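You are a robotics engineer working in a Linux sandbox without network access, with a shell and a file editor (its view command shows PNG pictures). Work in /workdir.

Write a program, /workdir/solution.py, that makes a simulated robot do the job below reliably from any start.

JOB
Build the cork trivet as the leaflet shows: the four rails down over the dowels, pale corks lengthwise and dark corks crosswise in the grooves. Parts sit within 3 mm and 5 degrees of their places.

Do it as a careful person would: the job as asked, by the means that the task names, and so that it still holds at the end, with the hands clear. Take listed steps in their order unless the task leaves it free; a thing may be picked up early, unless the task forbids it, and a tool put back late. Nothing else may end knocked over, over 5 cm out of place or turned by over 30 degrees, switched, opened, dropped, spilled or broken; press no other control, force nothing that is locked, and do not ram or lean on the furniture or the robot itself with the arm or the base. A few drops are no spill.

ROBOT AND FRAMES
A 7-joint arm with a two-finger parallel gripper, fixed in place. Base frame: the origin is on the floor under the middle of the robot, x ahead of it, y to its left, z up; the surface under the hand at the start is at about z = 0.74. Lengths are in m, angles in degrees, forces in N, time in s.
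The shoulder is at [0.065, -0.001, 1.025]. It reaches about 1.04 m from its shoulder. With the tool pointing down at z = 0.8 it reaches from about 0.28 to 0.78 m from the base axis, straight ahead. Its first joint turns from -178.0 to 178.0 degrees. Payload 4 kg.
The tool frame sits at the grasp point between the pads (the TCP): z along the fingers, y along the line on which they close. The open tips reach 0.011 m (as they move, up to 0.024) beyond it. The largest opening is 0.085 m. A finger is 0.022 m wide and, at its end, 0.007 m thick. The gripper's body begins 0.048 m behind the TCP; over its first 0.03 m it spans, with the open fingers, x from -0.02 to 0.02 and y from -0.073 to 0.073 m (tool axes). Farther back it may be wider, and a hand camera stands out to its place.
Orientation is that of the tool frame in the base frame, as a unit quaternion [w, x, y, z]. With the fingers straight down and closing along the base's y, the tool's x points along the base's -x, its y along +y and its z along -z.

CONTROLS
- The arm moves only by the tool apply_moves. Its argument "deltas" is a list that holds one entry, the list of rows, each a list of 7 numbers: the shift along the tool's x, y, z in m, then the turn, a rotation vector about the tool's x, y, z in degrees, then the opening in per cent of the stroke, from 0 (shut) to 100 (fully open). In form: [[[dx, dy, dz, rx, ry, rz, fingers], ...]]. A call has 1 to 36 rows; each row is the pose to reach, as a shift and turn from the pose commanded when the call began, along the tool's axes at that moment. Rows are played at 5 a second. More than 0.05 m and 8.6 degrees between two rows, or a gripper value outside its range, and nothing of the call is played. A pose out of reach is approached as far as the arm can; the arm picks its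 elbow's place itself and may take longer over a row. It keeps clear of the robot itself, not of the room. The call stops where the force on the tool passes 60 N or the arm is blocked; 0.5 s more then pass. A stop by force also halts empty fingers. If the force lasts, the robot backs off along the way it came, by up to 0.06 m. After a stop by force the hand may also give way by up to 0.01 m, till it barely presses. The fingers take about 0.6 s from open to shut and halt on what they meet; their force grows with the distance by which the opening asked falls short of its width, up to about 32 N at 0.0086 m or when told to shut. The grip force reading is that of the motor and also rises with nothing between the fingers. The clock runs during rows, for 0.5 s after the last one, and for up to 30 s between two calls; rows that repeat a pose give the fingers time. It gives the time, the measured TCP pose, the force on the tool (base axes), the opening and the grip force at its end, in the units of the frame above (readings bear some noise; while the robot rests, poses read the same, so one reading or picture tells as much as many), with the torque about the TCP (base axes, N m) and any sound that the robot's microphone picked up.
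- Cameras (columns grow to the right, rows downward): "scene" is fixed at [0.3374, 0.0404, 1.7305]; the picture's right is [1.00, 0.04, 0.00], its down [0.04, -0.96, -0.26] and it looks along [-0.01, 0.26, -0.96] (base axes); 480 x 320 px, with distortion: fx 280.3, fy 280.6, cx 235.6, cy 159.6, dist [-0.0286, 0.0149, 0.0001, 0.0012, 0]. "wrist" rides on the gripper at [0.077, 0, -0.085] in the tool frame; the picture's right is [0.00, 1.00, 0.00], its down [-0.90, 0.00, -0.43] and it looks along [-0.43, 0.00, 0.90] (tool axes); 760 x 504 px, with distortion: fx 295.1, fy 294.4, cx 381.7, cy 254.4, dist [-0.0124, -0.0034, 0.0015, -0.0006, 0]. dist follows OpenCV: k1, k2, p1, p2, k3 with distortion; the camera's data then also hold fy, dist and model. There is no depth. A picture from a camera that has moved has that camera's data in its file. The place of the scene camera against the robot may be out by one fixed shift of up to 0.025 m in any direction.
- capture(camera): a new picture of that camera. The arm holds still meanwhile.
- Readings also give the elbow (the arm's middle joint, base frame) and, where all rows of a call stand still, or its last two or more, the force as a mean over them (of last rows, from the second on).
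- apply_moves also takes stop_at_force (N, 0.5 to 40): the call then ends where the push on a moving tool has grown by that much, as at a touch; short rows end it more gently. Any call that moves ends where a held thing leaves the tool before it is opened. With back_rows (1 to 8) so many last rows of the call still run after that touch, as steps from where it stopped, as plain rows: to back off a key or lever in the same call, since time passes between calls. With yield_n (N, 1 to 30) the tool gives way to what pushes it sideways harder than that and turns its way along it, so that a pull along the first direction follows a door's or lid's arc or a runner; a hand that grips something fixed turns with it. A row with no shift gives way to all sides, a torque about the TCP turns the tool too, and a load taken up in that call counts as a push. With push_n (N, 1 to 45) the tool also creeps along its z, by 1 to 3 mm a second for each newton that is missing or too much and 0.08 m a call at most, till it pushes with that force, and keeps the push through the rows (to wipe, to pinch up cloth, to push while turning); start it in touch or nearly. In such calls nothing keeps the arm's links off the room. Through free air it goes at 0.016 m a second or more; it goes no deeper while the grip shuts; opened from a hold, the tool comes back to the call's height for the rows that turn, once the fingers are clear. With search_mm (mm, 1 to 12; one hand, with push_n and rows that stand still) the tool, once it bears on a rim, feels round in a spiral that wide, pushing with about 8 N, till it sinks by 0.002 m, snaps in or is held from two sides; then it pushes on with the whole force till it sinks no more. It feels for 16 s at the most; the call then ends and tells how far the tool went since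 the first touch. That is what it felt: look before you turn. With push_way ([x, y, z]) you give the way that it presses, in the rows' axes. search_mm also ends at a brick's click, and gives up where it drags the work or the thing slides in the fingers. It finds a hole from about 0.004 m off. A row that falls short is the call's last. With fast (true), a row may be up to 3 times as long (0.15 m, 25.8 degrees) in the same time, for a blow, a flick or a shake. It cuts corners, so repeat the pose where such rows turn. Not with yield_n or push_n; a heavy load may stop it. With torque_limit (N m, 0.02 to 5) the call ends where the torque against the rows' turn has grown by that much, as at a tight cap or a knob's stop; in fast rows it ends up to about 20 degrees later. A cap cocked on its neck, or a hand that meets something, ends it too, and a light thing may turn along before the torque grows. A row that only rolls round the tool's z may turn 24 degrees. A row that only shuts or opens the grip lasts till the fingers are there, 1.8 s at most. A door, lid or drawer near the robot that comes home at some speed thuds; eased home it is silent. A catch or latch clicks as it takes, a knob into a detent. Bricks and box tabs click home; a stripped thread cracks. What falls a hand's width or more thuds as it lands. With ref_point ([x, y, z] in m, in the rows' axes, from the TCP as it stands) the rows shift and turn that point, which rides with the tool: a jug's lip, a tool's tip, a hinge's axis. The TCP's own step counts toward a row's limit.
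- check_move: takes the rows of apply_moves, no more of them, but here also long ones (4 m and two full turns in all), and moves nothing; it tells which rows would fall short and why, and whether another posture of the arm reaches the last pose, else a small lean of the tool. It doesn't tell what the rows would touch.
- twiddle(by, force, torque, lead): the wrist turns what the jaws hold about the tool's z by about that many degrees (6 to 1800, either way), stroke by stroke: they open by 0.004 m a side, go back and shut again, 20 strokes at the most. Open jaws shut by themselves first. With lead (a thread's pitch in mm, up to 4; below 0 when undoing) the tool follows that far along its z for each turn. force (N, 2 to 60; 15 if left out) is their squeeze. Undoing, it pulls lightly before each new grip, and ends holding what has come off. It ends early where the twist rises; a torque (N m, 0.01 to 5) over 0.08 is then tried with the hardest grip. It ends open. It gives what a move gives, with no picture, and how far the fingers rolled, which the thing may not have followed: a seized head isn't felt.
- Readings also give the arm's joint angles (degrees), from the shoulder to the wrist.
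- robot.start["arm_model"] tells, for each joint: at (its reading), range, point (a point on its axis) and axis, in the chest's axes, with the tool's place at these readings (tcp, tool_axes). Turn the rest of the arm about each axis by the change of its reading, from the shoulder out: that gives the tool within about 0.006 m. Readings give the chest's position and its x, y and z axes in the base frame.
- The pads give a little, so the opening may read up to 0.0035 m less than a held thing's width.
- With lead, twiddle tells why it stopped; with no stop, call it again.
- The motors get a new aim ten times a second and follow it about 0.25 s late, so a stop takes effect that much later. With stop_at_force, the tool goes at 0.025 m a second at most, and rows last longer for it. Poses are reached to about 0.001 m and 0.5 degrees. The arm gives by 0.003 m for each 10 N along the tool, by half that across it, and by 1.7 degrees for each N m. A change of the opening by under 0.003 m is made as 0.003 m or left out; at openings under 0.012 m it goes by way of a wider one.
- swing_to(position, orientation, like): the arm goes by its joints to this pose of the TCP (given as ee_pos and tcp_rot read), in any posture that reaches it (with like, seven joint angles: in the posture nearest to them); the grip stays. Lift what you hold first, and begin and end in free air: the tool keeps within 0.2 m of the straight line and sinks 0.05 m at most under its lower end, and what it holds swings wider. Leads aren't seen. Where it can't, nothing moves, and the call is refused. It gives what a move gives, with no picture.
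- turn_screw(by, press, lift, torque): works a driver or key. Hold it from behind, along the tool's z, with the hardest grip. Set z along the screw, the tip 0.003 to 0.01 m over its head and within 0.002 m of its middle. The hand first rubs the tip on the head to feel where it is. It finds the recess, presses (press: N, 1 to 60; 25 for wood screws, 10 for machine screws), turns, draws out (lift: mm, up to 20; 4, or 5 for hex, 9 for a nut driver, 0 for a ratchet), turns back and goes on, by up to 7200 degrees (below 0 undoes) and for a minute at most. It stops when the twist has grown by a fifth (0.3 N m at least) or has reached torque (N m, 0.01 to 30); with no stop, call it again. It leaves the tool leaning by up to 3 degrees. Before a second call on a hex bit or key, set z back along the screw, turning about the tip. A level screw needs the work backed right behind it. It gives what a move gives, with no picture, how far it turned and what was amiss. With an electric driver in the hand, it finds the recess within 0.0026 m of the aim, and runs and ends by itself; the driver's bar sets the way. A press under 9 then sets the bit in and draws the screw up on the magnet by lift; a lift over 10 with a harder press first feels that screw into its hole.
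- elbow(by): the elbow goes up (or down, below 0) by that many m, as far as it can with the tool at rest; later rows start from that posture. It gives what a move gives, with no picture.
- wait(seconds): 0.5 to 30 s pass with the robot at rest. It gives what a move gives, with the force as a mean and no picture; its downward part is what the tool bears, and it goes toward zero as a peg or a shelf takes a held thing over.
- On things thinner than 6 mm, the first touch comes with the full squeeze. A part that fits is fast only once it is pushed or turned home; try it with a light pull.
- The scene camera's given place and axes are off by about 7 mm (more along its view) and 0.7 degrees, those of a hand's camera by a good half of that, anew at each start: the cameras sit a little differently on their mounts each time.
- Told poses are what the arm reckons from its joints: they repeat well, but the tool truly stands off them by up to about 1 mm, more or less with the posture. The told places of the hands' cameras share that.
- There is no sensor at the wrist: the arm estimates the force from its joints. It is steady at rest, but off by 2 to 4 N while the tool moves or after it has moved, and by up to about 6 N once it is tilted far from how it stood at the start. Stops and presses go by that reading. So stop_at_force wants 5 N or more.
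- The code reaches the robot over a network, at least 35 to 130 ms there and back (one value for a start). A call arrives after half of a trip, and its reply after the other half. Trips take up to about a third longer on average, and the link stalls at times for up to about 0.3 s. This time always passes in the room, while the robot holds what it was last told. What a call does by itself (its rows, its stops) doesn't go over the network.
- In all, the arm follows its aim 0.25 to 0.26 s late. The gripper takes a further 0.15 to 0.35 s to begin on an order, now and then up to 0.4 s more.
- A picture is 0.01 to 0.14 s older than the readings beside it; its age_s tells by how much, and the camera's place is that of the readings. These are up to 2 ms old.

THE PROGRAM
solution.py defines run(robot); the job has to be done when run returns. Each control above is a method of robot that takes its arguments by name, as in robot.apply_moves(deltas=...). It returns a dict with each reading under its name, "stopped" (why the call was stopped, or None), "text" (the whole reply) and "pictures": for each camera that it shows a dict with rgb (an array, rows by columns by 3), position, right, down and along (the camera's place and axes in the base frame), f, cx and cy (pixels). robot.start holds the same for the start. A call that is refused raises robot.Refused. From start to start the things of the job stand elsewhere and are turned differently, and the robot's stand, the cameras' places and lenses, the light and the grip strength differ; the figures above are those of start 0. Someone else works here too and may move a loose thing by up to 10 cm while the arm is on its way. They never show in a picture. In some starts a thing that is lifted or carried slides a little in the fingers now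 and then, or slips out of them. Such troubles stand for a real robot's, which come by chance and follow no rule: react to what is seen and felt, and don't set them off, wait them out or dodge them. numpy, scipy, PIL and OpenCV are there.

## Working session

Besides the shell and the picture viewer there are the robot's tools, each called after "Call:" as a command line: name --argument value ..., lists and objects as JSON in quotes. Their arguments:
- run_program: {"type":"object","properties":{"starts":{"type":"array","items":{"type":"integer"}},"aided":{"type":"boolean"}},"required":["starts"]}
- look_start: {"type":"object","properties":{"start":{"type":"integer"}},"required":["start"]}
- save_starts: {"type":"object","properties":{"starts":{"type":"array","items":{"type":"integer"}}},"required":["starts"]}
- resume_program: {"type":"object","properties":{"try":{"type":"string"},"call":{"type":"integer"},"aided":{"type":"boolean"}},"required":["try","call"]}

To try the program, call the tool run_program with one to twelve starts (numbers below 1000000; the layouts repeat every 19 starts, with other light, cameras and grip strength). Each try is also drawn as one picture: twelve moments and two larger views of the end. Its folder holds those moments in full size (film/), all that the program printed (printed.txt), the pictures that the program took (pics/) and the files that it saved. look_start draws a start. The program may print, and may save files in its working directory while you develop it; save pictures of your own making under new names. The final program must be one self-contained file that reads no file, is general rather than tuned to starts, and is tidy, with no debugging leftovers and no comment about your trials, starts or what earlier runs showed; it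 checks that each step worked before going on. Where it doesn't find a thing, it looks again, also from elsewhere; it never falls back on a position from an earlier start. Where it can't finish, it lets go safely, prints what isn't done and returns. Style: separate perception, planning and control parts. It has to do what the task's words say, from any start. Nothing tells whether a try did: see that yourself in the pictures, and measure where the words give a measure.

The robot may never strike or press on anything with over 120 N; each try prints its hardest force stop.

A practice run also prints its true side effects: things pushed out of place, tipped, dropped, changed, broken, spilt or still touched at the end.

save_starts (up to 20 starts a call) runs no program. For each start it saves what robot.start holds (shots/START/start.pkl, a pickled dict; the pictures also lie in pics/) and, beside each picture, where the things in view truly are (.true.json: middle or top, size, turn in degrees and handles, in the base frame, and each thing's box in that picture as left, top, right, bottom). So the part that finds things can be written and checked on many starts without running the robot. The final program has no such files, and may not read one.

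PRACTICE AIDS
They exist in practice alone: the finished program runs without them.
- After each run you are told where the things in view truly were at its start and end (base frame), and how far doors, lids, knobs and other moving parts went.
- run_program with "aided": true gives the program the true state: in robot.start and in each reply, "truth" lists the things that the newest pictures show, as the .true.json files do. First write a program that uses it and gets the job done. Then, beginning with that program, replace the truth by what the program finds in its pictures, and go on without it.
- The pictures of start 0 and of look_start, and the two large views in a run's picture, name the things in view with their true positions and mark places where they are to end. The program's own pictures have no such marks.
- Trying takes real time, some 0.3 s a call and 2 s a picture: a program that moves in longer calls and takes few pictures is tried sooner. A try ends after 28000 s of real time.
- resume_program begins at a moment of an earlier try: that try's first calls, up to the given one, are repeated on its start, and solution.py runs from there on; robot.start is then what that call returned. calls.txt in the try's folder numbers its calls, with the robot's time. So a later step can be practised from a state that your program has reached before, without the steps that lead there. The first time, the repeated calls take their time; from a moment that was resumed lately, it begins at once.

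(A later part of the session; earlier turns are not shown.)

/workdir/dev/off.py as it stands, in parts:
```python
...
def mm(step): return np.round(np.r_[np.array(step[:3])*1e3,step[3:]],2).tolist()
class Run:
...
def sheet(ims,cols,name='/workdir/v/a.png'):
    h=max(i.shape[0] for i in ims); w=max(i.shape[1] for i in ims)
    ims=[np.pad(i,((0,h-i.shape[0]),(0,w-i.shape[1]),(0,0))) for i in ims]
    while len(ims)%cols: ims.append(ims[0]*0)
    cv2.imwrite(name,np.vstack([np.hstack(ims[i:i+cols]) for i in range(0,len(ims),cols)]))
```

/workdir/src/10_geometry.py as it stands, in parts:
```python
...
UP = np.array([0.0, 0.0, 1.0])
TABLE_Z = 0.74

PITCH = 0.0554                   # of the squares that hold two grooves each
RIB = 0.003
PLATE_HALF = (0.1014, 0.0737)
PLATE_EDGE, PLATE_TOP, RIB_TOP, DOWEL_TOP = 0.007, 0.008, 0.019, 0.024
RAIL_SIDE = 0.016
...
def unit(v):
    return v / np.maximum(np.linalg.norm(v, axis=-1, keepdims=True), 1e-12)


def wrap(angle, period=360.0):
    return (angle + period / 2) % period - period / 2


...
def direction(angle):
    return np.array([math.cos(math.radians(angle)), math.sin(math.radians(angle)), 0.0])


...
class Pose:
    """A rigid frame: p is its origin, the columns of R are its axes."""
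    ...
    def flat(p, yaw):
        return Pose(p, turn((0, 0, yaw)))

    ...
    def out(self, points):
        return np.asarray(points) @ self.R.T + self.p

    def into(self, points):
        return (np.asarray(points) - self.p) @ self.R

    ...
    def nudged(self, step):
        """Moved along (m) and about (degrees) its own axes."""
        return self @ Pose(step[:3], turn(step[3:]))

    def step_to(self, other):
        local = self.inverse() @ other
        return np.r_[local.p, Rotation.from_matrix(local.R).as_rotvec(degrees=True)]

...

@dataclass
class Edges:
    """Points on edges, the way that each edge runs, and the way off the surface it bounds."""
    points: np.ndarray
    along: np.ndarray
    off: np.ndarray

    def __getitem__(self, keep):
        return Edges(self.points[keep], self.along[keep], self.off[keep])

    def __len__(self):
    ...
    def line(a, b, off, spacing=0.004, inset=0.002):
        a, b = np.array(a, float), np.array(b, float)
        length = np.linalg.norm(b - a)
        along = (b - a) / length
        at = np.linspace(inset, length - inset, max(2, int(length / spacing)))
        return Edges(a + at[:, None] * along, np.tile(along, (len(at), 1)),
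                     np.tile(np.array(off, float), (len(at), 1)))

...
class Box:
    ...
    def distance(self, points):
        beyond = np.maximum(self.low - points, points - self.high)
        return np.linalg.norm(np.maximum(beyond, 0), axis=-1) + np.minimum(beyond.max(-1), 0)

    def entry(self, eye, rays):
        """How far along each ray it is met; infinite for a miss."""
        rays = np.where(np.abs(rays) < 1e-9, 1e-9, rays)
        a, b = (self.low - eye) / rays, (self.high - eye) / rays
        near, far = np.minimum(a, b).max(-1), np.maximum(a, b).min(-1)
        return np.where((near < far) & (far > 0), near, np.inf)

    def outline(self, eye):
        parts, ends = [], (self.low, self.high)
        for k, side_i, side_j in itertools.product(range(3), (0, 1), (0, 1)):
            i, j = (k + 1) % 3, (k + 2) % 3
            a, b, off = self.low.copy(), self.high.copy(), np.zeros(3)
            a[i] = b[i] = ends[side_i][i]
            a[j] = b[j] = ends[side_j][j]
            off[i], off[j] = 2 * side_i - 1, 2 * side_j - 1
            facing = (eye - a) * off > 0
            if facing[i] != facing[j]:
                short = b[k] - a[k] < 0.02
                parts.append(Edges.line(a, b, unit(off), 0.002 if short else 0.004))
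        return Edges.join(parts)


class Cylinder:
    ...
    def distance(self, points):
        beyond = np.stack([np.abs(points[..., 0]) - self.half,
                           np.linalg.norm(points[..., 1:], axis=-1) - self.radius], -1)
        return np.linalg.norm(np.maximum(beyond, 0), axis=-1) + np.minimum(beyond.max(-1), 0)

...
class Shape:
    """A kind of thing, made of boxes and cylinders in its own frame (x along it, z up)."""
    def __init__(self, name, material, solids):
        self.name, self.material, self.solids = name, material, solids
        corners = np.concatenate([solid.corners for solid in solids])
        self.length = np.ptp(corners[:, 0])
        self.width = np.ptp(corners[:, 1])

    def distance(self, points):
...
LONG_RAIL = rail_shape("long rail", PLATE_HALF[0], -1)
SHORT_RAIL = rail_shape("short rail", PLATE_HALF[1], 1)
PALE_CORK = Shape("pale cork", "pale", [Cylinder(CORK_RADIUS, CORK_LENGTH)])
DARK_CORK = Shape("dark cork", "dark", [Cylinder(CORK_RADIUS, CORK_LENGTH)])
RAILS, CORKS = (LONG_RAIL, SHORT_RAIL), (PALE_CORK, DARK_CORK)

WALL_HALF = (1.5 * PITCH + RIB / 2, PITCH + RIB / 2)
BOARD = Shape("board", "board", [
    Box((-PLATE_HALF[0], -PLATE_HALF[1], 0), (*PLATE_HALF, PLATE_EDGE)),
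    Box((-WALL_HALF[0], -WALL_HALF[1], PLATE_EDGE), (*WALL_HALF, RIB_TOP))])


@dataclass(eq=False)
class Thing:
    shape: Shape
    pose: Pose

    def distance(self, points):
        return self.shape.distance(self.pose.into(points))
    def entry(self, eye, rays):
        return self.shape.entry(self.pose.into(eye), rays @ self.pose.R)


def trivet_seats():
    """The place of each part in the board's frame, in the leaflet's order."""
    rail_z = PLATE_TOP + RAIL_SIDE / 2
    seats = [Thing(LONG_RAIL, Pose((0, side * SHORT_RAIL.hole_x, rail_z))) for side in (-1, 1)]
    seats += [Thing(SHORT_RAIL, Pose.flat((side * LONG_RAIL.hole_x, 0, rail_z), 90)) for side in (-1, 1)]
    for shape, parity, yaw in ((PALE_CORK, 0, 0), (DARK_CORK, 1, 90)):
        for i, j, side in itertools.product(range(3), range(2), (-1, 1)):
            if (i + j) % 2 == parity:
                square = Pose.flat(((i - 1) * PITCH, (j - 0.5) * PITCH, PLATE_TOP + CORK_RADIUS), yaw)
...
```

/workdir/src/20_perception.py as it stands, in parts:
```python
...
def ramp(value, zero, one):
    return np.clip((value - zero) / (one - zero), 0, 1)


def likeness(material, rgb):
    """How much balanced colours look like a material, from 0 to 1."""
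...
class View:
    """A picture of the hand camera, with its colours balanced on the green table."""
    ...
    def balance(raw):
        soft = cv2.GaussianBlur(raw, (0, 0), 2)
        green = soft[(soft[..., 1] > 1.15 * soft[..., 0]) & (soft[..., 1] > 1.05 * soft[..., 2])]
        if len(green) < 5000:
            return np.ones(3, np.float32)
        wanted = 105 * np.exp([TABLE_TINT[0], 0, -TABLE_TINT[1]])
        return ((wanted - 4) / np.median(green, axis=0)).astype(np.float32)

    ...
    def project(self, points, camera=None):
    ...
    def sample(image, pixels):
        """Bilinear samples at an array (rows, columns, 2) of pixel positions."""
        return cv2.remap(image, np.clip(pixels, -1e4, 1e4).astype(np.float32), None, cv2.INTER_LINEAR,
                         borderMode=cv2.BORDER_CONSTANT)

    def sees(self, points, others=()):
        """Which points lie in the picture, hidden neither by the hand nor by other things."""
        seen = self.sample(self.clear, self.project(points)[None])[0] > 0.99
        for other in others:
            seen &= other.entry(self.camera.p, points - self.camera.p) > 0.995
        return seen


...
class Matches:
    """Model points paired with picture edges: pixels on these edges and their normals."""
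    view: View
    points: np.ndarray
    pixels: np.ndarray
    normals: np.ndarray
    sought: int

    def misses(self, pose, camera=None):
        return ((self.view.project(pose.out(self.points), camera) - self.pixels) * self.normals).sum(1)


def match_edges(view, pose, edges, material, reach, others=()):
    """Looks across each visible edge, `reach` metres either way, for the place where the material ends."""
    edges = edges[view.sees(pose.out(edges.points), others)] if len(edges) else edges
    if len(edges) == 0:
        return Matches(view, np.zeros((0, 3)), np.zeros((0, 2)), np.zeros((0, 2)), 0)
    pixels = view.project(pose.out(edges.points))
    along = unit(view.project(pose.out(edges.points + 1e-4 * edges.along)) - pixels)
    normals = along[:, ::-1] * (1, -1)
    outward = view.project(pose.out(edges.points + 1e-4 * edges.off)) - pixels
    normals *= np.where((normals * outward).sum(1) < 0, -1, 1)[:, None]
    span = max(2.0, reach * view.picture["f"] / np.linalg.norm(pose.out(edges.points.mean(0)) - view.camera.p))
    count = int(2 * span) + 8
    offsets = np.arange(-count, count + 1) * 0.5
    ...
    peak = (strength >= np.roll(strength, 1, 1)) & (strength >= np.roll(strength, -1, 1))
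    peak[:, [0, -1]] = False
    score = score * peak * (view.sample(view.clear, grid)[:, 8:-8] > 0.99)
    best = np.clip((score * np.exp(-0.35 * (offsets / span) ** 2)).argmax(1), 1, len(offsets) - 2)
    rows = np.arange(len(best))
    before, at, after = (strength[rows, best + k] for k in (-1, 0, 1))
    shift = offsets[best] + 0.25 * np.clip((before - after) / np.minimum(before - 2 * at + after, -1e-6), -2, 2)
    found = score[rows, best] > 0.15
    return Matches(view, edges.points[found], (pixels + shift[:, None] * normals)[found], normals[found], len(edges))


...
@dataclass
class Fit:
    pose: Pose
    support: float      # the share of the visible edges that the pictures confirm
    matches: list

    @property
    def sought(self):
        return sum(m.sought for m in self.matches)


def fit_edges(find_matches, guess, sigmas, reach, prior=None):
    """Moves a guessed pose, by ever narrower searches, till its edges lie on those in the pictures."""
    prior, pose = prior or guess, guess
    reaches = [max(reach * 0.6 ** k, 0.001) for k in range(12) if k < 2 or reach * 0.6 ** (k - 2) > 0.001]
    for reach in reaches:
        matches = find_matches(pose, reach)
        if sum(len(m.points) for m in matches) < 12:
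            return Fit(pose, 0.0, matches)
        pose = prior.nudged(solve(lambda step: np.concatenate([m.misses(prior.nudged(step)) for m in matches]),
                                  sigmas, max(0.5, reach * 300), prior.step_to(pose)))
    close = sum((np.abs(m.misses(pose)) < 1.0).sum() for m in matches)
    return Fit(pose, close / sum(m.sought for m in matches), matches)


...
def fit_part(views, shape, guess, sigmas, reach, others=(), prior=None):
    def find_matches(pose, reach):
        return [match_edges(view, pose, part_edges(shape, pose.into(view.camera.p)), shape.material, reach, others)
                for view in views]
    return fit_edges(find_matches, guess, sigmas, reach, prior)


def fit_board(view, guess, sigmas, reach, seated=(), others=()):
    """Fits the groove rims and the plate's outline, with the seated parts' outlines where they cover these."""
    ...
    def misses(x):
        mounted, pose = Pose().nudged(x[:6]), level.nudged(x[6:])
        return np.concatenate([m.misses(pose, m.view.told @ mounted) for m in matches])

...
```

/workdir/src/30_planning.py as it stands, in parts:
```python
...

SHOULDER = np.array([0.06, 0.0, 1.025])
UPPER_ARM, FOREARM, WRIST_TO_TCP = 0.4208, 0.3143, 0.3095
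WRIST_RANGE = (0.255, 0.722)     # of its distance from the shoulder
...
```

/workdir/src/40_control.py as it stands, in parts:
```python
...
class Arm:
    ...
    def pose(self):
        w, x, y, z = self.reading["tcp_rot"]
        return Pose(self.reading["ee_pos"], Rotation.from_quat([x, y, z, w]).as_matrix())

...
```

```bash
cd /workdir && python - <<'E'
s=open('src/10_geometry.py').read()
s=s.replace("PLATE_EDGE, PLATE_TOP, RIB_TOP, DOWEL_TOP = 0.007, 0.008, 0.019, 0.024","PLATE_EDGE, PLATE_TOP, RIB_TOP, DOWEL_TOP = 0.0065, 0.008, 0.0185, 0.024")
s=s.replace('''    def outline(self, eye):
        parts, ends = [], (self.low, self.high)''','''    def skin(self, spacing):
        """Points all over its surface."""
        grid = np.stack(np.meshgrid(*(np.linspace(a, b, 1 + math.ceil((b - a) / spacing))
                                      for a, b in zip(self.low, self.high))), -1).reshape(-1, 3)
        return grid[self.distance(grid) > -1e-6]

    def outline(self, eye):
        parts, ends = [], (self.low, self.high)''')
s=s.replace('''    def entry(self, eye, rays):
        rays = np.where(np.abs(rays) < 1e-9, 1e-9, rays)
        a, b = (rays[..., 1:]''','''    def skin(self, spacing):
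        stations = np.linspace(-self.half, self.half, 1 + math.ceil(2 * self.half / spacing))
        return np.concatenate([self.spokes[::3] * self.radius + (x, 0, 0) for x in stations])

    def entry(self, eye, rays):
        rays = np.where(np.abs(rays) < 1e-9, 1e-9, rays)
        a, b = (rays[..., 1:]''')
s=s.replace('''        corners = np.concatenate([solid.corners for solid in solids])
        self.length = np.ptp(corners[:, 0])
        self.width = np.ptp(corners[:, 1])
''','''        self.corners = np.concatenate([solid.corners for solid in solids])
        self.skin = np.concatenate([solid.skin(0.008) for solid in solids])
        self.length, self.width = np.ptp(self.corners[:, :2], axis=0)
''')
s=s.replace('''RAILS, CORKS = (LONG_RAIL, SHORT_RAIL), (PALE_CORK, DARK_CORK)
''','''RAILS, CORKS = (LONG_RAIL, SHORT_RAIL), (PALE_CORK, DARK_CORK)
PARTS = RAILS + CORKS            # in the leaflet's order
''')
s=s.replace('''(*WALL_HALF, RIB_TOP))])
''','''(*WALL_HALF, RIB_TOP))])
DOWELS = Shape("dowels", "board", [
    Box((x - 0.003, y - 0.003, 0), (x + 0.003, y + 0.003, DOWEL_TOP))
    for x in (-LONG_RAIL.hole_x, LONG_RAIL.hole_x) for y in (-SHORT_RAIL.hole_x, SHORT_RAIL.hole_x)])

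LEAFLET_WIDTH, LEAFLET_LEAN = 0.42, 20.0
LEAFLET = Shape("leaflet", "paper", [       # x along its foot, z up its face, with a margin all round
    Box((-LEAFLET_WIDTH / 2 - 0.015, -0.008, -0.01), (LEAFLET_WIDTH / 2 + 0.015, 0.12, 0.295))])
''')
open('src/10_geometry.py','w').write(s)

s=open('src/20_perception.py').read()
# support per edge direction
s=s.replace('''    normals: np.ndarray
    sought: int
''','''    normals: np.ndarray
    lengthwise: np.ndarray      # for each edge point sought: whether it runs along the model's x
    found: np.ndarray           # and whether it was paired
''')
s=s.replace("return Matches(view, np.zeros((0, 3)), np.zeros((0, 2)), np.zeros((0, 2)), 0)",
 "return Matches(view, edges.points, *np.zeros((2, 0, 2)), *np.zeros((2, 0), bool))")
s=s.replace("    return Matches(view, edges.points[found], (pixels + shift[:, None] * normals)[found], normals[found], len(edges))",
 "    return Matches(view, edges.points[found], (pixels + shift[:, None] * normals)[found], normals[found],\n                   np.abs(edges.along[:, 0]) > 0.7, found)")
s=s.replace('''@dataclass
class Fit:
    pose: Pose
    support: float      # the share of the visible edges that the pictures confirm
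    matches: list

    @property
    def sought(self):
        return sum(m.sought for m in self.matches)
''','''class Fit:
    """A pose with the shares of its visible edges, lengthwise and crosswise, that the pictures confirm."""

    def __init__(self, pose, matches):
        self.pose, self.matches = pose, matches
        sought = np.concatenate([m.lengthwise for m in matches])
        confirmed = np.concatenate([m.lengthwise[m.found][np.abs(m.misses(pose)) < 1.0] for m in matches])
        self.lengthwise, self.crosswise = ((confirmed == way).sum() / max(8, (sought == way).sum())
                                           for way in (True, False))
        self.support = math.sqrt(self.lengthwise * self.crosswise)
''')
s=s.replace('''            return Fit(pose, 0.0, matches)
''','''            break
''')
s=s.replace('''    close = sum((np.abs(m.misses(pose)) < 1.0).sum() for m in matches)
    return Fit(pose, close / sum(m.sought for m in matches), matches)
''','''    return Fit(pose, matches)
''')
open('src/20_perception.py','w').write(s)
E
cat > src/25_detection.py <<'E'


class TopView:
    """Pictures laid onto the level plane of `frame`; each cell comes from the view that sees it most steeply."""

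    def __init__(self, views, frame, half, cell, hiding=()):
        self.views, self.frame, self.cell = views, frame, cell
        x, y = np.meshgrid(*(np.arange(-h, h, cell) for h in half))
        self.points = frame.out(np.stack([x, y, 0 * x], -1))
        self.rgb = np.zeros(x.shape + (3,), np.float32)
        self.source, steepest = np.full(x.shape, -1), np.full(x.shape, 0.45)
        for k, view in enumerate(views):
            pixels, rays = view.project(self.points), self.points - view.camera.p
            steep = -unit(rays)[..., 2] * (view.sample(view.clear, pixels) > 0.99)
            better = steep > steepest
            for thing in hiding:
                better[better] = thing.entry(view.camera.p, rays[better]) > 1
            self.rgb[better] = view.sample(view.soft, pixels)[better]
            self.source[better], steepest[better] = k, steep[better]
        self.seen = self.source >= 0

    def like(self, material):
        return (likeness(material, self.rgb) * self.seen).astype(np.float32)

    def table_outline(self):
        """The corners of the green table top, as a convex polygon."""
        green = cv2.morphologyEx((self.like("table") > 0.5).astype(np.uint8), cv2.MORPH_OPEN, np.ones((3, 3)))
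        count, labels, stats, _ = cv2.connectedComponentsWithStats(green)
        large = 1 + np.flatnonzero(stats[1:, cv2.CC_STAT_AREA] * self.cell ** 2 > 0.01)
        cells = self.points[np.isin(labels, large)][:, :2].astype(np.float32)
        return cv2.convexHull(cells) if len(cells) else None

    def stencil(self, length, width, angle, offset=0.0):
        """A kernel that covers a turned rectangle, shifted sideways by `offset`."""
        reach = math.ceil(0.5 * math.hypot(length, width + 2 * abs(offset)) / self.cell) + 1
        x, y = np.meshgrid(*[np.arange(-reach, reach + 1) * self.cell] * 2)
        c, s = direction(angle)[:2]
        along, across = np.abs(c * x + s * y), np.abs(c * y - s * x - offset)
        return (ramp(along, (length + self.cell) / 2, (length - self.cell) / 2)
                * ramp(across, (width + self.cell) / 2, (width - self.cell) / 2)).astype(np.float32)

    def peaks(self, scores, angles, least, apart):
        """The poses at which the best score over all angles is a local maximum, best first."""
        best, which = np.max(scores, axis=0), np.argmax(scores, axis=0)
        size = 2 * round(apart / self.cell) + 1
        cells = np.argwhere((best > least) & (best >= cv2.dilate(best, np.ones((size, size), np.uint8))))
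        cells = sorted(map(tuple, cells), key=lambda cell: -best[cell])
        return [(Pose.flat(self.points[cell], self.frame.yaw + angles[which[cell]]), cell) for cell in cells]

    def rectangles(self, evidence, length, width, least):
        """Where a rectangle of this size is filled by the evidence and stands out from its surroundings."""
        evidence = np.where(self.seen, evidence, 0.3).astype(np.float32)
        angles = np.arange(0, 180, np.clip(math.degrees(0.012 / length) * 1.5, 5, 15))
        scores = []
        for angle in angles:
            outer = self.stencil(length + 0.016, width + 0.016, angle)
            inner = self.stencil(length - 0.002, width - 0.002, angle)
            inner = np.pad(inner, (len(outer) - len(inner)) // 2)
            kernel = inner / inner.sum() - 0.6 * (outer - inner) / (outer - inner).sum()
            scores.append(cv2.filter2D(evidence, -1, kernel, borderType=cv2.BORDER_CONSTANT))
        return self.peaks(scores, angles, least, 0.45 * width)


def on_table(outline, point):
    return cv2.pointPolygonTest(outline, (float(point[0]), float(point[1])), True) > -0.005


def find_leaflet(top):
    """The leaflet, by the long straight foot where its white face meets the green table."""
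    evidence = top.like("paper") - top.like("table")
    angles, scores = np.arange(0, 360, 2.0), []
    for angle in angles:
        face, front = (top.stencil(LEAFLET_WIDTH, 0.012, angle, side * 0.008) for side in (1, -1))
        scores.append(cv2.filter2D(evidence, -1, (face - front) / (2 * face.sum()), borderType=cv2.BORDER_CONSTANT))
    return scores, angles
E
cat > dev/t3.py <<'E'
exec(open('/workdir/dev/off.py').read())
import time
ims=[]
for d in sorted(glob.glob('/workdir/runs/00[78]_*')):
    R=Run(d); vs=[R.view(n) for n in R.caps]
    R.gains=View.balance(np.concatenate([v.picture['rgb'] for v in vs]).astype(np.float32)); vs=[R.view(n) for n in R.caps]
    t=time.time(); top=TopView(vs,Pose((0.3,0,TABLE_Z)),(0.75,1.05),0.004); t1=time.time()
    sc,an=find_leaflet(top); pk=top.peaks(sc,an,0.3,0.03)
    print(d[-8:],R.gains,'%.1f %.1f'%(t1-t,time.time()-t1),[(p.p[:2].round(3).tolist(),round(p.yaw),round(float(np.max(sc,0)[c]),2)) for p,c in pk[:5]])
    im=np.clip(top.rgb*1.2,0,255).astype(np.uint8)[:,:,::-1].copy()
    px=lambda p:tuple(int(round(k)) for k in (top.frame.into(p)[:2]+(0.75,1.05))/top.cell)
    p=pk[0][0]; cv2.line(im,px(p.out([-.21,0,0])),px(p.out([.21,0,0])),(0,0,255),1)
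    h=top.table_outline()[:,0]; cv2.polylines(im,[np.array([px(np.r_[q,.74]) for q in h])],True,(0,255,255))
    ims.append(im[::-1])
sheet(ims,3)
E
python dev/t3.py
```

```text
7_start2 [0.923 0.901 0.89 ] 0.1 1.7 [([0.582, -0.282], -90, 0.99), ([0.63, 0.458], 0, 0.89), ([0.782, -0.038], -170, 0.88), ([0.774, -0.554], -18, 0.82), ([0.426, -0.754], 180, 0.71)]
8_start1 [0.966 0.971 0.958] 0.1 1.7 [([0.522, 0.618], -36, 0.92), ([-0.042, 0.894], 44, 0.83), ([0.47, 0.91], -124, 0.75), ([0.898, 0.118], -134, 0.74), ([0.83, 0.594], 38, 0.61)]
_start13 [1.093 1.099 1.103] 0.1 1.7 [([0.694, 0.09], -92, 0.92), ([0.734, 0.602], 0, 0.89), ([0.53, 0.606], 0, 0.86), ([0.838, -0.126], 0, 0.73), ([0.842, -0.126], 0, 0.73)]
_start18 [1.13  1.158 1.199] 0.1 1.7 [([0.494, 0.61], -38, 0.96), ([0.026, 0.878], 44, 0.92), ([0.442, 0.902], -124, 0.84), ([0.794, 0.582], 38, 0.72), ([0.894, 0.034], -136, 0.68)]
8_start5 [1.014 1.023 1.046] 0.1 1.6 [([0.55, 0.51], -38, 0.94), ([0.086, 0.874], 44, 0.9), ([0.89, -0.05], -136, 0.78), ([0.886, 0.47], 26, 0.65), ([0.806, 0.43], 28, 0.63)]
8_start9 [1.365 1.359 1.372] 0.1 1.7 [([0.678, 0.026], -94, 0.95), ([0.65, 0.622], 0, 0.86), ([0.858, -0.238], -12, 0.82), ([0.866, 0.27], -168, 0.77), ([0.466, 0.618], 2, 0.77)]
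```

View /workdir/v/a.png

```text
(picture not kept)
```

```bash
cd /workdir && ls src dev runs && wc -l src/* && sed -n '/^class Fit/,/^def part_edges/p' src/20_perception.py
```

```text
dev:
col.py
exp1.py
exp2.py
geo.py
hooks.py
lib0.py
off.py
t1.py
t2.py
t3.py

runs:
002_start1
003_start3
004_start0
004_start3
005_start0
007_start2
008_start1
008_start13
008_start18
008_start5
008_start9

src:
00_head.py
10_geometry.py
20_perception.py
25_detection.py
30_planning.py
40_control.py
   14 src/00_head.py
  307 src/10_geometry.py
  241 src/20_perception.py
   75 src/25_detection.py
   91 src/30_planning.py
   69 src/40_control.py
  797 total
class Fit:
    """A pose with the shares of its visible edges, lengthwise and crosswise, that the pictures confirm."""

    def __init__(self, pose, matches):
        self.pose, self.matches = pose, matches
        sought = np.concatenate([m.lengthwise for m in matches])
        confirmed = np.concatenate([m.lengthwise[m.found][np.abs(m.misses(pose)) < 1.0] for m in matches])
        self.lengthwise, self.crosswise = ((confirmed == way).sum() / max(8, (sought == way).sum())
                                           for way in (True, False))
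        self.support = math.sqrt(self.lengthwise * self.crosswise)


def fit_edges(find_matches, guess, sigmas, reach, prior=None):
    """Moves a guessed pose, by ever narrower searches, till its edges lie on those in the pictures."""
    prior, pose = prior or guess, guess
    reaches = [max(reach * 0.6 ** k, 0.001) for k in range(12) if k < 2 or reach * 0.6 ** (k - 2) > 0.001]
    for reach in reaches:
        matches = find_matches(pose, reach)
        if sum(len(m.points) for m in matches) < 12:
            break
        pose = prior.nudged(solve(lambda step: np.concatenate([m.misses(prior.nudged(step)) for m in matches]),
                                  sigmas, max(0.5, reach * 300), prior.step_to(pose)))
    return Fit(pose, matches)


def part_edges(shape, eye):
```

```bash
cd /workdir && python - <<'E'
s=open('src/25_detection.py').read()
s=s[:s.index('def on_table')]
s=s.replace('''    def table_outline(self):
        """The corners of the green table top, as a convex polygon."""
        green = cv2.morphologyEx((self.like("table") > 0.5).astype(np.uint8), cv2.MORPH_OPEN, np.ones((3, 3)))
        count, labels, stats, _ = cv2.connectedComponentsWithStats(green)
        large = 1 + np.flatnonzero(stats[1:, cv2.CC_STAT_AREA] * self.cell ** 2 > 0.01)
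        cells = self.points[np.isin(labels, large)][:, :2].astype(np.float32)
        return cv2.convexHull(cells) if len(cells) else None
''','''    def within(self, outline, margin=0.0):
        """Which cells lie inside a convex outline of base-frame points, grown by `margin`."""
        cells = (self.frame.into(outline)[:, :2] - self.frame.into(self.points[0, 0])[:2]) / self.cell
        mask = cv2.fillConvexPoly(np.zeros(self.seen.shape, np.uint8), cv2.convexHull(np.round(cells).astype(np.int32)), 1)
        disc = cv2.getStructuringElement(cv2.MORPH_ELLIPSE, (2 * round(abs(margin) / self.cell) + 1,) * 2)
        return (cv2.dilate if margin > 0 else cv2.erode)(mask, disc) > 0
''')
s=s.replace('''        return [(Pose.flat(self.points[cell], self.frame.yaw + angles[which[cell]]), cell) for cell in cells]
''','''        return [Pose.flat(self.points[cell], self.frame.yaw + angles[which[cell]]) for cell in cells]
''')
s=s.replace('''        self.source, steepest = np.full(x.shape, -1), np.full(x.shape, 0.45)
        for k, view in enumerate(views):''','''        steepest, self.seen = np.full(x.shape, 0.45), np.zeros(x.shape, bool)
        for view in views:''')
s=s.replace('''            self.source[better], steepest[better] = k, steep[better]
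        self.seen = self.source >= 0
''','''            self.seen[better], steepest[better] = True, steep[better]
''')
s+='''def best_view(views, thing):
    """The view that shows most of a thing, and of these the steepest."""
    points = thing.pose.out(thing.shape.skin[::5])
    return max(views, key=lambda view: view.sees(points).mean() + 0.5 * unit(view.camera.p - thing.pose.p)[2])


def find_table(top):
    """The outline of the green table top, or None."""
    green = cv2.morphologyEx((top.like("table") > 0.5).astype(np.uint8), cv2.MORPH_OPEN, np.ones((3, 3)))
    _, labels, stats, _ = cv2.connectedComponentsWithStats(green)
    large = 1 + np.flatnonzero(stats[1:, cv2.CC_STAT_AREA] * top.cell ** 2 > 0.01)
    points = top.points[np.isin(labels, large)]
    return points[cv2.convexHull(points[:, :2].astype(np.float32), returnPoints=False)[:, 0]] if len(points) else None


def find_leaflet(top, table):
    """The leaflet, by the long straight foot, facing the robot, where its white face meets the green table."""
    evidence = top.like("paper") * top.within(table, -0.02) - top.like("table")
    angles, scores = np.arange(0, 360, 2.0), []
    away = unit((top.points - SHOULDER)[..., :2])
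    for angle in angles:
        face, front = (top.stencil(LEAFLET_WIDTH, 0.012, angle, side * 0.008) for side in (1, -1))
        facing = away @ direction(top.frame.yaw + angle + 90)[:2] > 0.55
        scores.append(facing * cv2.filter2D(evidence, -1, (face - front) / (2 * face.sum()), borderType=cv2.BORDER_CONSTANT))
    feet = top.peaks(scores, angles, 0.65, 0.03)
    return Thing(LEAFLET, feet[0].nudged((0, 0, 0, -LEAFLET_LEAN, 0, 0))) if feet else None


def find_board(top, table, sigmas, seated=(), others=()):
    """The best fit of the board, either way round, to the wooden rectangles of its size; or None."""
    fits = []
    for place in top.rectangles(top.like("wood") * top.within(table), BOARD.length, BOARD.width, 0.55)[:2]:
        for half_turn in (0, 180):
            guess = Pose.flat((*place.p[:2], TABLE_Z), place.yaw + half_turn)
            fits.append(fit_board(best_view(top.views, Thing(BOARD, guess)), guess, sigmas, 0.007, seated, others))
    return max(fits, key=lambda fit: fit.support, default=None)


def fit_loose(views, part, reach, level=True, others=()):
    """Fits a loose part, trying each way up for a rail and, unless it lies level, several slopes for a cork."""
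    if part.shape in RAILS:
        starts = [(roll, 0) for roll in (0, 90, 180, 270)]
        sigmas = [0.01, 0.01, 0.001, 1, 0.3, 5] if level else [0.01, 0.01, 0.01, 15, 5, 5]
    else:
        starts = [(0, 0)] if level else [(0, pitch) for pitch in (0, -20, 20)]
        sigmas = [0.01, 0.01, 0.003, 1e-3, 0.3, 10] if level else [0.01, 0.01, 0.01, 1e-3, 15, 10]
    fits = []
    for roll, pitch in starts:
        guess = part.pose.nudged((0, 0, 0, roll, pitch, 0))
        swapped = np.array(sigmas)[[0, 2, 1, 3, 5, 4]] if roll % 180 else sigmas
        fits.append(fit_part(views, part.shape, guess, swapped, reach, others))
        if fits[0].support > 0.93:
            break
    return max(fits, key=lambda fit: fit.support + 0.03 * (fit is fits[0]))


def find_parts(top, shapes, where, floor=0.0, least=0.6):
    """The parts that lie in the cells `where`, on a surface about `floor` above the table."""
    level, candidates = floor == 0, []
    for shape in shapes:
        for place in top.rectangles(top.like(shape.material) * where, shape.length, shape.width, 0.4)[:10]:
            part = Thing(shape, Pose.flat((*place.p[:2], TABLE_Z + floor + shape.width / 2 + 0.002 * (shape in CORKS)), place.yaw))
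            fit = fit_loose([best_view(top.views, part)], part, 0.006, level)
            if fit.support > least:
                candidates.append((fit.support + shape.length, Thing(shape, fit.pose)))
    parts = []
    for _, part in sorted(candidates, key=lambda candidate: -candidate[0]):
        if not any(part.overlaps(other) for other in parts):
            parts.append(part)
    return parts
'''
open('src/25_detection.py','w').write(s)
s=open('src/10_geometry.py').read()
s=s.replace('''        return self.shape.entry(self.pose.into(eye), rays @ self.pose.R)
''','''        return self.shape.entry(self.pose.into(eye), rays @ self.pose.R)

    @property
    def skin(self):
        return self.pose.out(self.shape.skin)

    def overlaps(self, other):
        """Whether much of its length lies in the other thing, so that both cannot be real."""
        core = self.pose.out(np.linspace(-0.5, 0.5, 11)[:, None] * (self.shape.length, 0, 0))
        return (other.distance(core) < 0.003).mean() > 0.4
''')
s=s.replace('TABLE_Z = 0.74\n','TABLE_Z = 0.74\nSHOULDER = np.array([0.06, 0.0, 1.025])\n')
open('src/10_geometry.py','w').write(s)
s=open('src/30_planning.py').read()
s=s.replace('SHOULDER = np.array([0.06, 0.0, 1.025])\n','')
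open('src/30_planning.py','w').write(s)
E
cat >> dev/off.py <<'E'
NAMES={'long frame rail':LONG_RAIL,'short frame rail':SHORT_RAIL,'pale trivet cork':PALE_CORK,'dark trivet cork':DARK_CORK,'trivet board':BOARD}
def truths(R,calls):
    out=[]
    for n in calls:
        for t in R.log[n][2].get('truth',[]):
            if t['name'] in NAMES and not any(o.shape is NAMES[t['name']] and np.linalg.norm(o.pose.p-t['centre'])<.003 for o in out):
                out.append(Thing(NAMES[t['name']],Pose.flat(t['centre'],t['yaw']+(90 if 'cork' in t['name'] else 0))))
    return out
def versus(p,T):
    c=[t for t in T if t.shape is p.shape]
    if not c: return None
    t=min(c,key=lambda t:np.linalg.norm(t.pose.p-p.pose.p))
    return np.round(np.r_[(p.pose.p-t.pose.p)*1e3,wrap(p.pose.yaw-t.pose.yaw,180)],1).tolist()
E
cat > dev/t3.py <<'E'
exec(open('/workdir/dev/off.py').read())
import time
for d in sorted(glob.glob('/workdir/runs/00[78]_*')):
    R=Run(d); vs=[R.view(n) for n in R.caps]
    R.gains=View.balance(np.concatenate([v.picture['rgb'] for v in vs]).astype(np.float32)); vs=[R.view(n) for n in R.caps]
    T=truths(R,R.caps)
    t=time.time(); top=TopView(vs,Pose((0.3,0,TABLE_Z)),(0.8,1.1),0.004); table=find_table(top); L=find_leaflet(top,table); t1=time.time()
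    top=TopView(vs,Pose((0.3,0,TABLE_Z+.014)),(0.7,.95),0.0025,[L]); b=find_board(top,table,[.01,.01,.01,1,1,3]); t2=time.time()
    tb=[t for t in T if t.shape is BOARD][0]
    print(d[-8:],L.pose.p[:2],round(L.pose.yaw),'board %.2f'%b.support,mm(tb.pose.step_to(b.pose)))
    P=find_parts(top,PARTS,top.within(table)&~top.within(b.pose.out(BOARD.corners),0.002))
    print('  %.1f %.1f %.1f'%(t1-t,t2-t1,time.time()-t2),[sum(p.shape is s for p in P) for s in PARTS],len(T))
    for s in PARTS: print('    ',[(versus(p,T),round(p.pose.R[2,2],1)) if s in RAILS else versus(p,T)[:3] for p in P if p.shape is s])
E
python dev/t3.py | sed 's/np.float64//g'
```

```text
7_start2 [ 0.58  -0.284] -90 board 0.97 [2.33, -1.69, -17.35, -0.07, -0.03, -0.16]
  2.4 1.2 3.1 [1, 0, 6, 6] 16
     [([3.7, -3.8, -0.6, 0.0], (1.0))]
     []
     [[0.5, -3.5, -2.7], [-0.6, -2.9, -2.2], [-0.0, -2.8, -2.7], [1.7, -1.3, -3.0], [1.9, -1.0, -2.9], [-1.1, -4.7, -2.2]]
     [[-1.6, -0.1, -4.4], [-1.6, 0.4, -4.6], [-1.8, 0.7, -4.5], [-2.0, 0.9, -4.6], [-0.8, -0.0, -4.6], [-0.8, 0.4, -4.4]]
8_start1 [0.532 0.612] -36 board 0.99 [-6.61, 1.1, -8.65, -0.08, 0.61, 0.11]
  2.3 1.2 3.4 [2, 1, 6, 6] 16
     [([-7.2, 1.0, 0.2, -0.0], (1.0)), ([-4.1, 5.3, -0.2, 0.5], (-0.0))]
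     [([69.6, -466.1, 0.3, -18.1], (1.0))]
     [[-8.4, 3.7, -3.2], [-7.9, 3.9, -2.9], [-7.5, 2.8, -2.2], [-7.4, 4.4, -3.0], [-7.4, 3.6, -2.8], [-6.8, 2.3, -1.8]]
     [[-0.6, 9.0, -3.2], [0.0, 8.2, -3.7], [-0.6, 9.1, -3.8], [-3.7, 6.0, -3.2], [0.4, 9.8, -4.5], [0.6, 9.8, -4.3]]
_start13 [0.692 0.084] -90 board 1.00 [0.21, -6.49, -6.04, -0.31, 0.04, -0.04]
  2.4 1.3 3.5 [2, 1, 6, 6] 16
     [([-7.5, -7.2, -0.2, -0.2], (1.0)), ([-9.4, 2.1, 0.4, -0.4], (1.0))]
     [([-6.8, -2.8, 0.5, 0.1], (1.0))]
     [[-4.3, -5.2, -1.9], [-3.4, -5.6, -1.7], [-6.3, -0.8, -1.4], [-5.5, -6.6, 0.5], [-3.5, -6.0, -0.8], [-4.5, -7.0, 0.6]]
     [[-7.1, -1.8, -2.0], [-3.3, 4.8, -3.1], [-2.7, 3.7, -3.4], [-1.6, 3.9, -3.8], [-2.0, 2.8, -4.1], [-5.3, -1.9, -3.1]]
_start18 [0.504 0.604] -38 board 0.98 [2.24, -3.89, -11.24, 0.2, -0.09, -0.4]
  2.3 1.2 3.4 [2, 2, 6, 6] 16
     [([-1.4, -3.4, -0.1, -0.8], (1.0)), ([-3.0, -1.9, 0.2, 0.0], (1.0))]
     [([128.5, -244.0, 0.1, -1.5], (1.0)), ([-0.7, -4.0, -0.6, -0.2], (1.0))]
     [[0.4, -4.4, -2.6], [0.6, -3.2, -2.7], [0.4, -3.5, -2.8], [1.0, -3.8, -2.7], [1.3, -3.5, -2.4], [1.6, -4.0, -2.3]]
     [[-1.0, -1.7, -4.5], [-1.5, -2.7, -4.5], [-1.5, -1.0, -5.0], [-1.3, -2.2, -4.3], [-0.4, -1.7, -4.3], [0.2, -0.9, -4.3]]
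8_start5 [0.548 0.512] -38 board 0.99 [1.81, -5.08, -12.07, -0.24, -0.28, -0.35]
  2.3 1.2 3.3 [1, 3, 6, 6] 17
     [([5.2, 1.5, -0.2, 0.3], (1.0))]
     [([5.8, 1.9, -0.5, 0.2], (1.0)), ([5.6, -2.5, -0.1, 0.0], (1.0)), ([-160.4, -215.9, -0.0, 84.4], (-0.0))]
     [[5.0, 1.3, -1.9], [4.9, 1.3, -2.3], [5.8, 1.3, -2.6], [6.0, 1.2, -2.5], [4.9, 1.3, -1.6], [5.8, 1.3, -2.1]]
     [[4.1, -4.8, -3.8], [3.5, -5.1, -3.2], [3.5, -4.6, -3.9], [4.7, -4.2, -4.5], [4.2, -4.5, -4.7], [4.0, -4.7, -4.3]]
8_start9 [0.676 0.016] -94 board 0.53 [5.28, 4.39, -10.87, -1.49, -2.77, -0.63]
  2.5 1.4 3.6 [2, 2, 6, 6] 16
     [([-8.8, 3.8, -0.0, 0.1], (1.0)), ([-12.8, 3.7, 0.3, 0.4], (1.0))]
     [([-304.2, -323.5, 0.5, -27.2], (1.0)), ([-1.7, 7.9, 0.1, -0.5], (1.0))]
     [[0.5, 0.6, 1.3], [-4.2, 0.3, 1.8], [-5.2, 3.5, 2.2], [-1.8, -0.3, 1.4], [-0.6, 4.7, 1.6], [-2.6, 3.9, 1.7]]
     [[2.6, 6.5, 2.4], [5.9, 6.0, 1.9], [-4.6, 2.5, 1.2], [6.2, 8.4, 2.3], [2.9, 8.8, 2.6], [-1.5, 2.2, 1.5]]
```

```bash
cd /workdir && cat > dev/t3.py <<'E'
exec(open('/workdir/dev/off.py').read())
ims=[]
for d in ('007_start2','008_start5','008_start9'):
    R=Run(d); vs=[R.view(n) for n in R.caps]
    R.gains=View.balance(np.concatenate([v.picture['rgb'] for v in vs]).astype(np.float32)); vs=[R.view(n) for n in R.caps]
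    T=truths(R,R.caps)
    tb=[t for t in T if t.shape is BOARD][0]
    top=TopView(vs,Pose((*tb.pose.p[:2],TABLE_Z+.014)),(0.3,.4),0.002)
    ims.append(np.clip(top.rgb*1.3,0,255).astype(np.uint8)[::-1,:,::-1])
    for m in ('rail','wood','pale'): ims.append(cv2.cvtColor((top.like(m)*255).astype(np.uint8)[::-1],cv2.COLOR_GRAY2BGR))
    for t in T:
        if t.shape in RAILS:
            v=best_view(vs,t); f=fit_loose([v],t,0.008)
            c=v.sample(v.soft,v.project(t.pose.out(np.c_[np.linspace(-.05,.05,9),np.zeros(9),np.full(9,.008)]))[None])[0].mean(0); l=np.log(c+4)
            print(d,t.shape.name,'%.2f %.2f'%(f.lengthwise,f.crosswise),mm(t.pose.step_to(f.pose)),c.round(),-np.diff(l))
sheet(ims,4)
E
python dev/t3.py
```

```text
007_start2 long rail 0.84 0.32 [-1.73, -0.05, -0.68, 1.08, 0.04, 0.78] [91. 69. 52.] [0.259 0.269]
007_start2 long rail 0.90 0.45 [-4.47, -2.66, -0.71, 0.42, -0.01, 0.02] [95. 73. 54.] [0.254 0.278]
007_start2 short rail 0.70 0.52 [1.78, -1.95, -0.52, -0.69, -0.04, 0.1] [89. 66. 47.] [0.284 0.314]
008_start5 long rail 0.89 0.55 [-5.41, -0.24, -0.17, 0.78, -0.01, 0.3] [89. 67. 49.] [0.267 0.303]
008_start5 long rail 0.78 0.36 [-0.53, 0.58, -0.12, 0.72, 0.0, 0.38] [92. 68. 50.] [0.279 0.3  ]
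008_start5 short rail 0.87 0.83 [-2.66, -5.48, -0.49, -0.16, 0.06, 0.22] [103.  81.  63.] [0.231 0.237]
008_start5 short rail 0.74 0.61 [2.15, -5.72, -0.04, -0.06, 0.0, -0.01] [86. 66. 48.] [0.256 0.293]
008_start9 long rail 0.11 0.23 [-1.67, 0.22, -0.01, -90.0, -0.44, 0.44] [53. 42. 27.] [0.217 0.394]
008_start9 long rail 0.36 0.22 [0.4, -3.97, 0.06, 0.01, -0.01, -3.34] [87. 70. 51.] [0.208 0.285]
008_start9 short rail 0.92 0.56 [-0.44, 2.02, 0.09, -179.74, 0.35, 0.0] [72. 53. 38.] [0.286 0.307]
```

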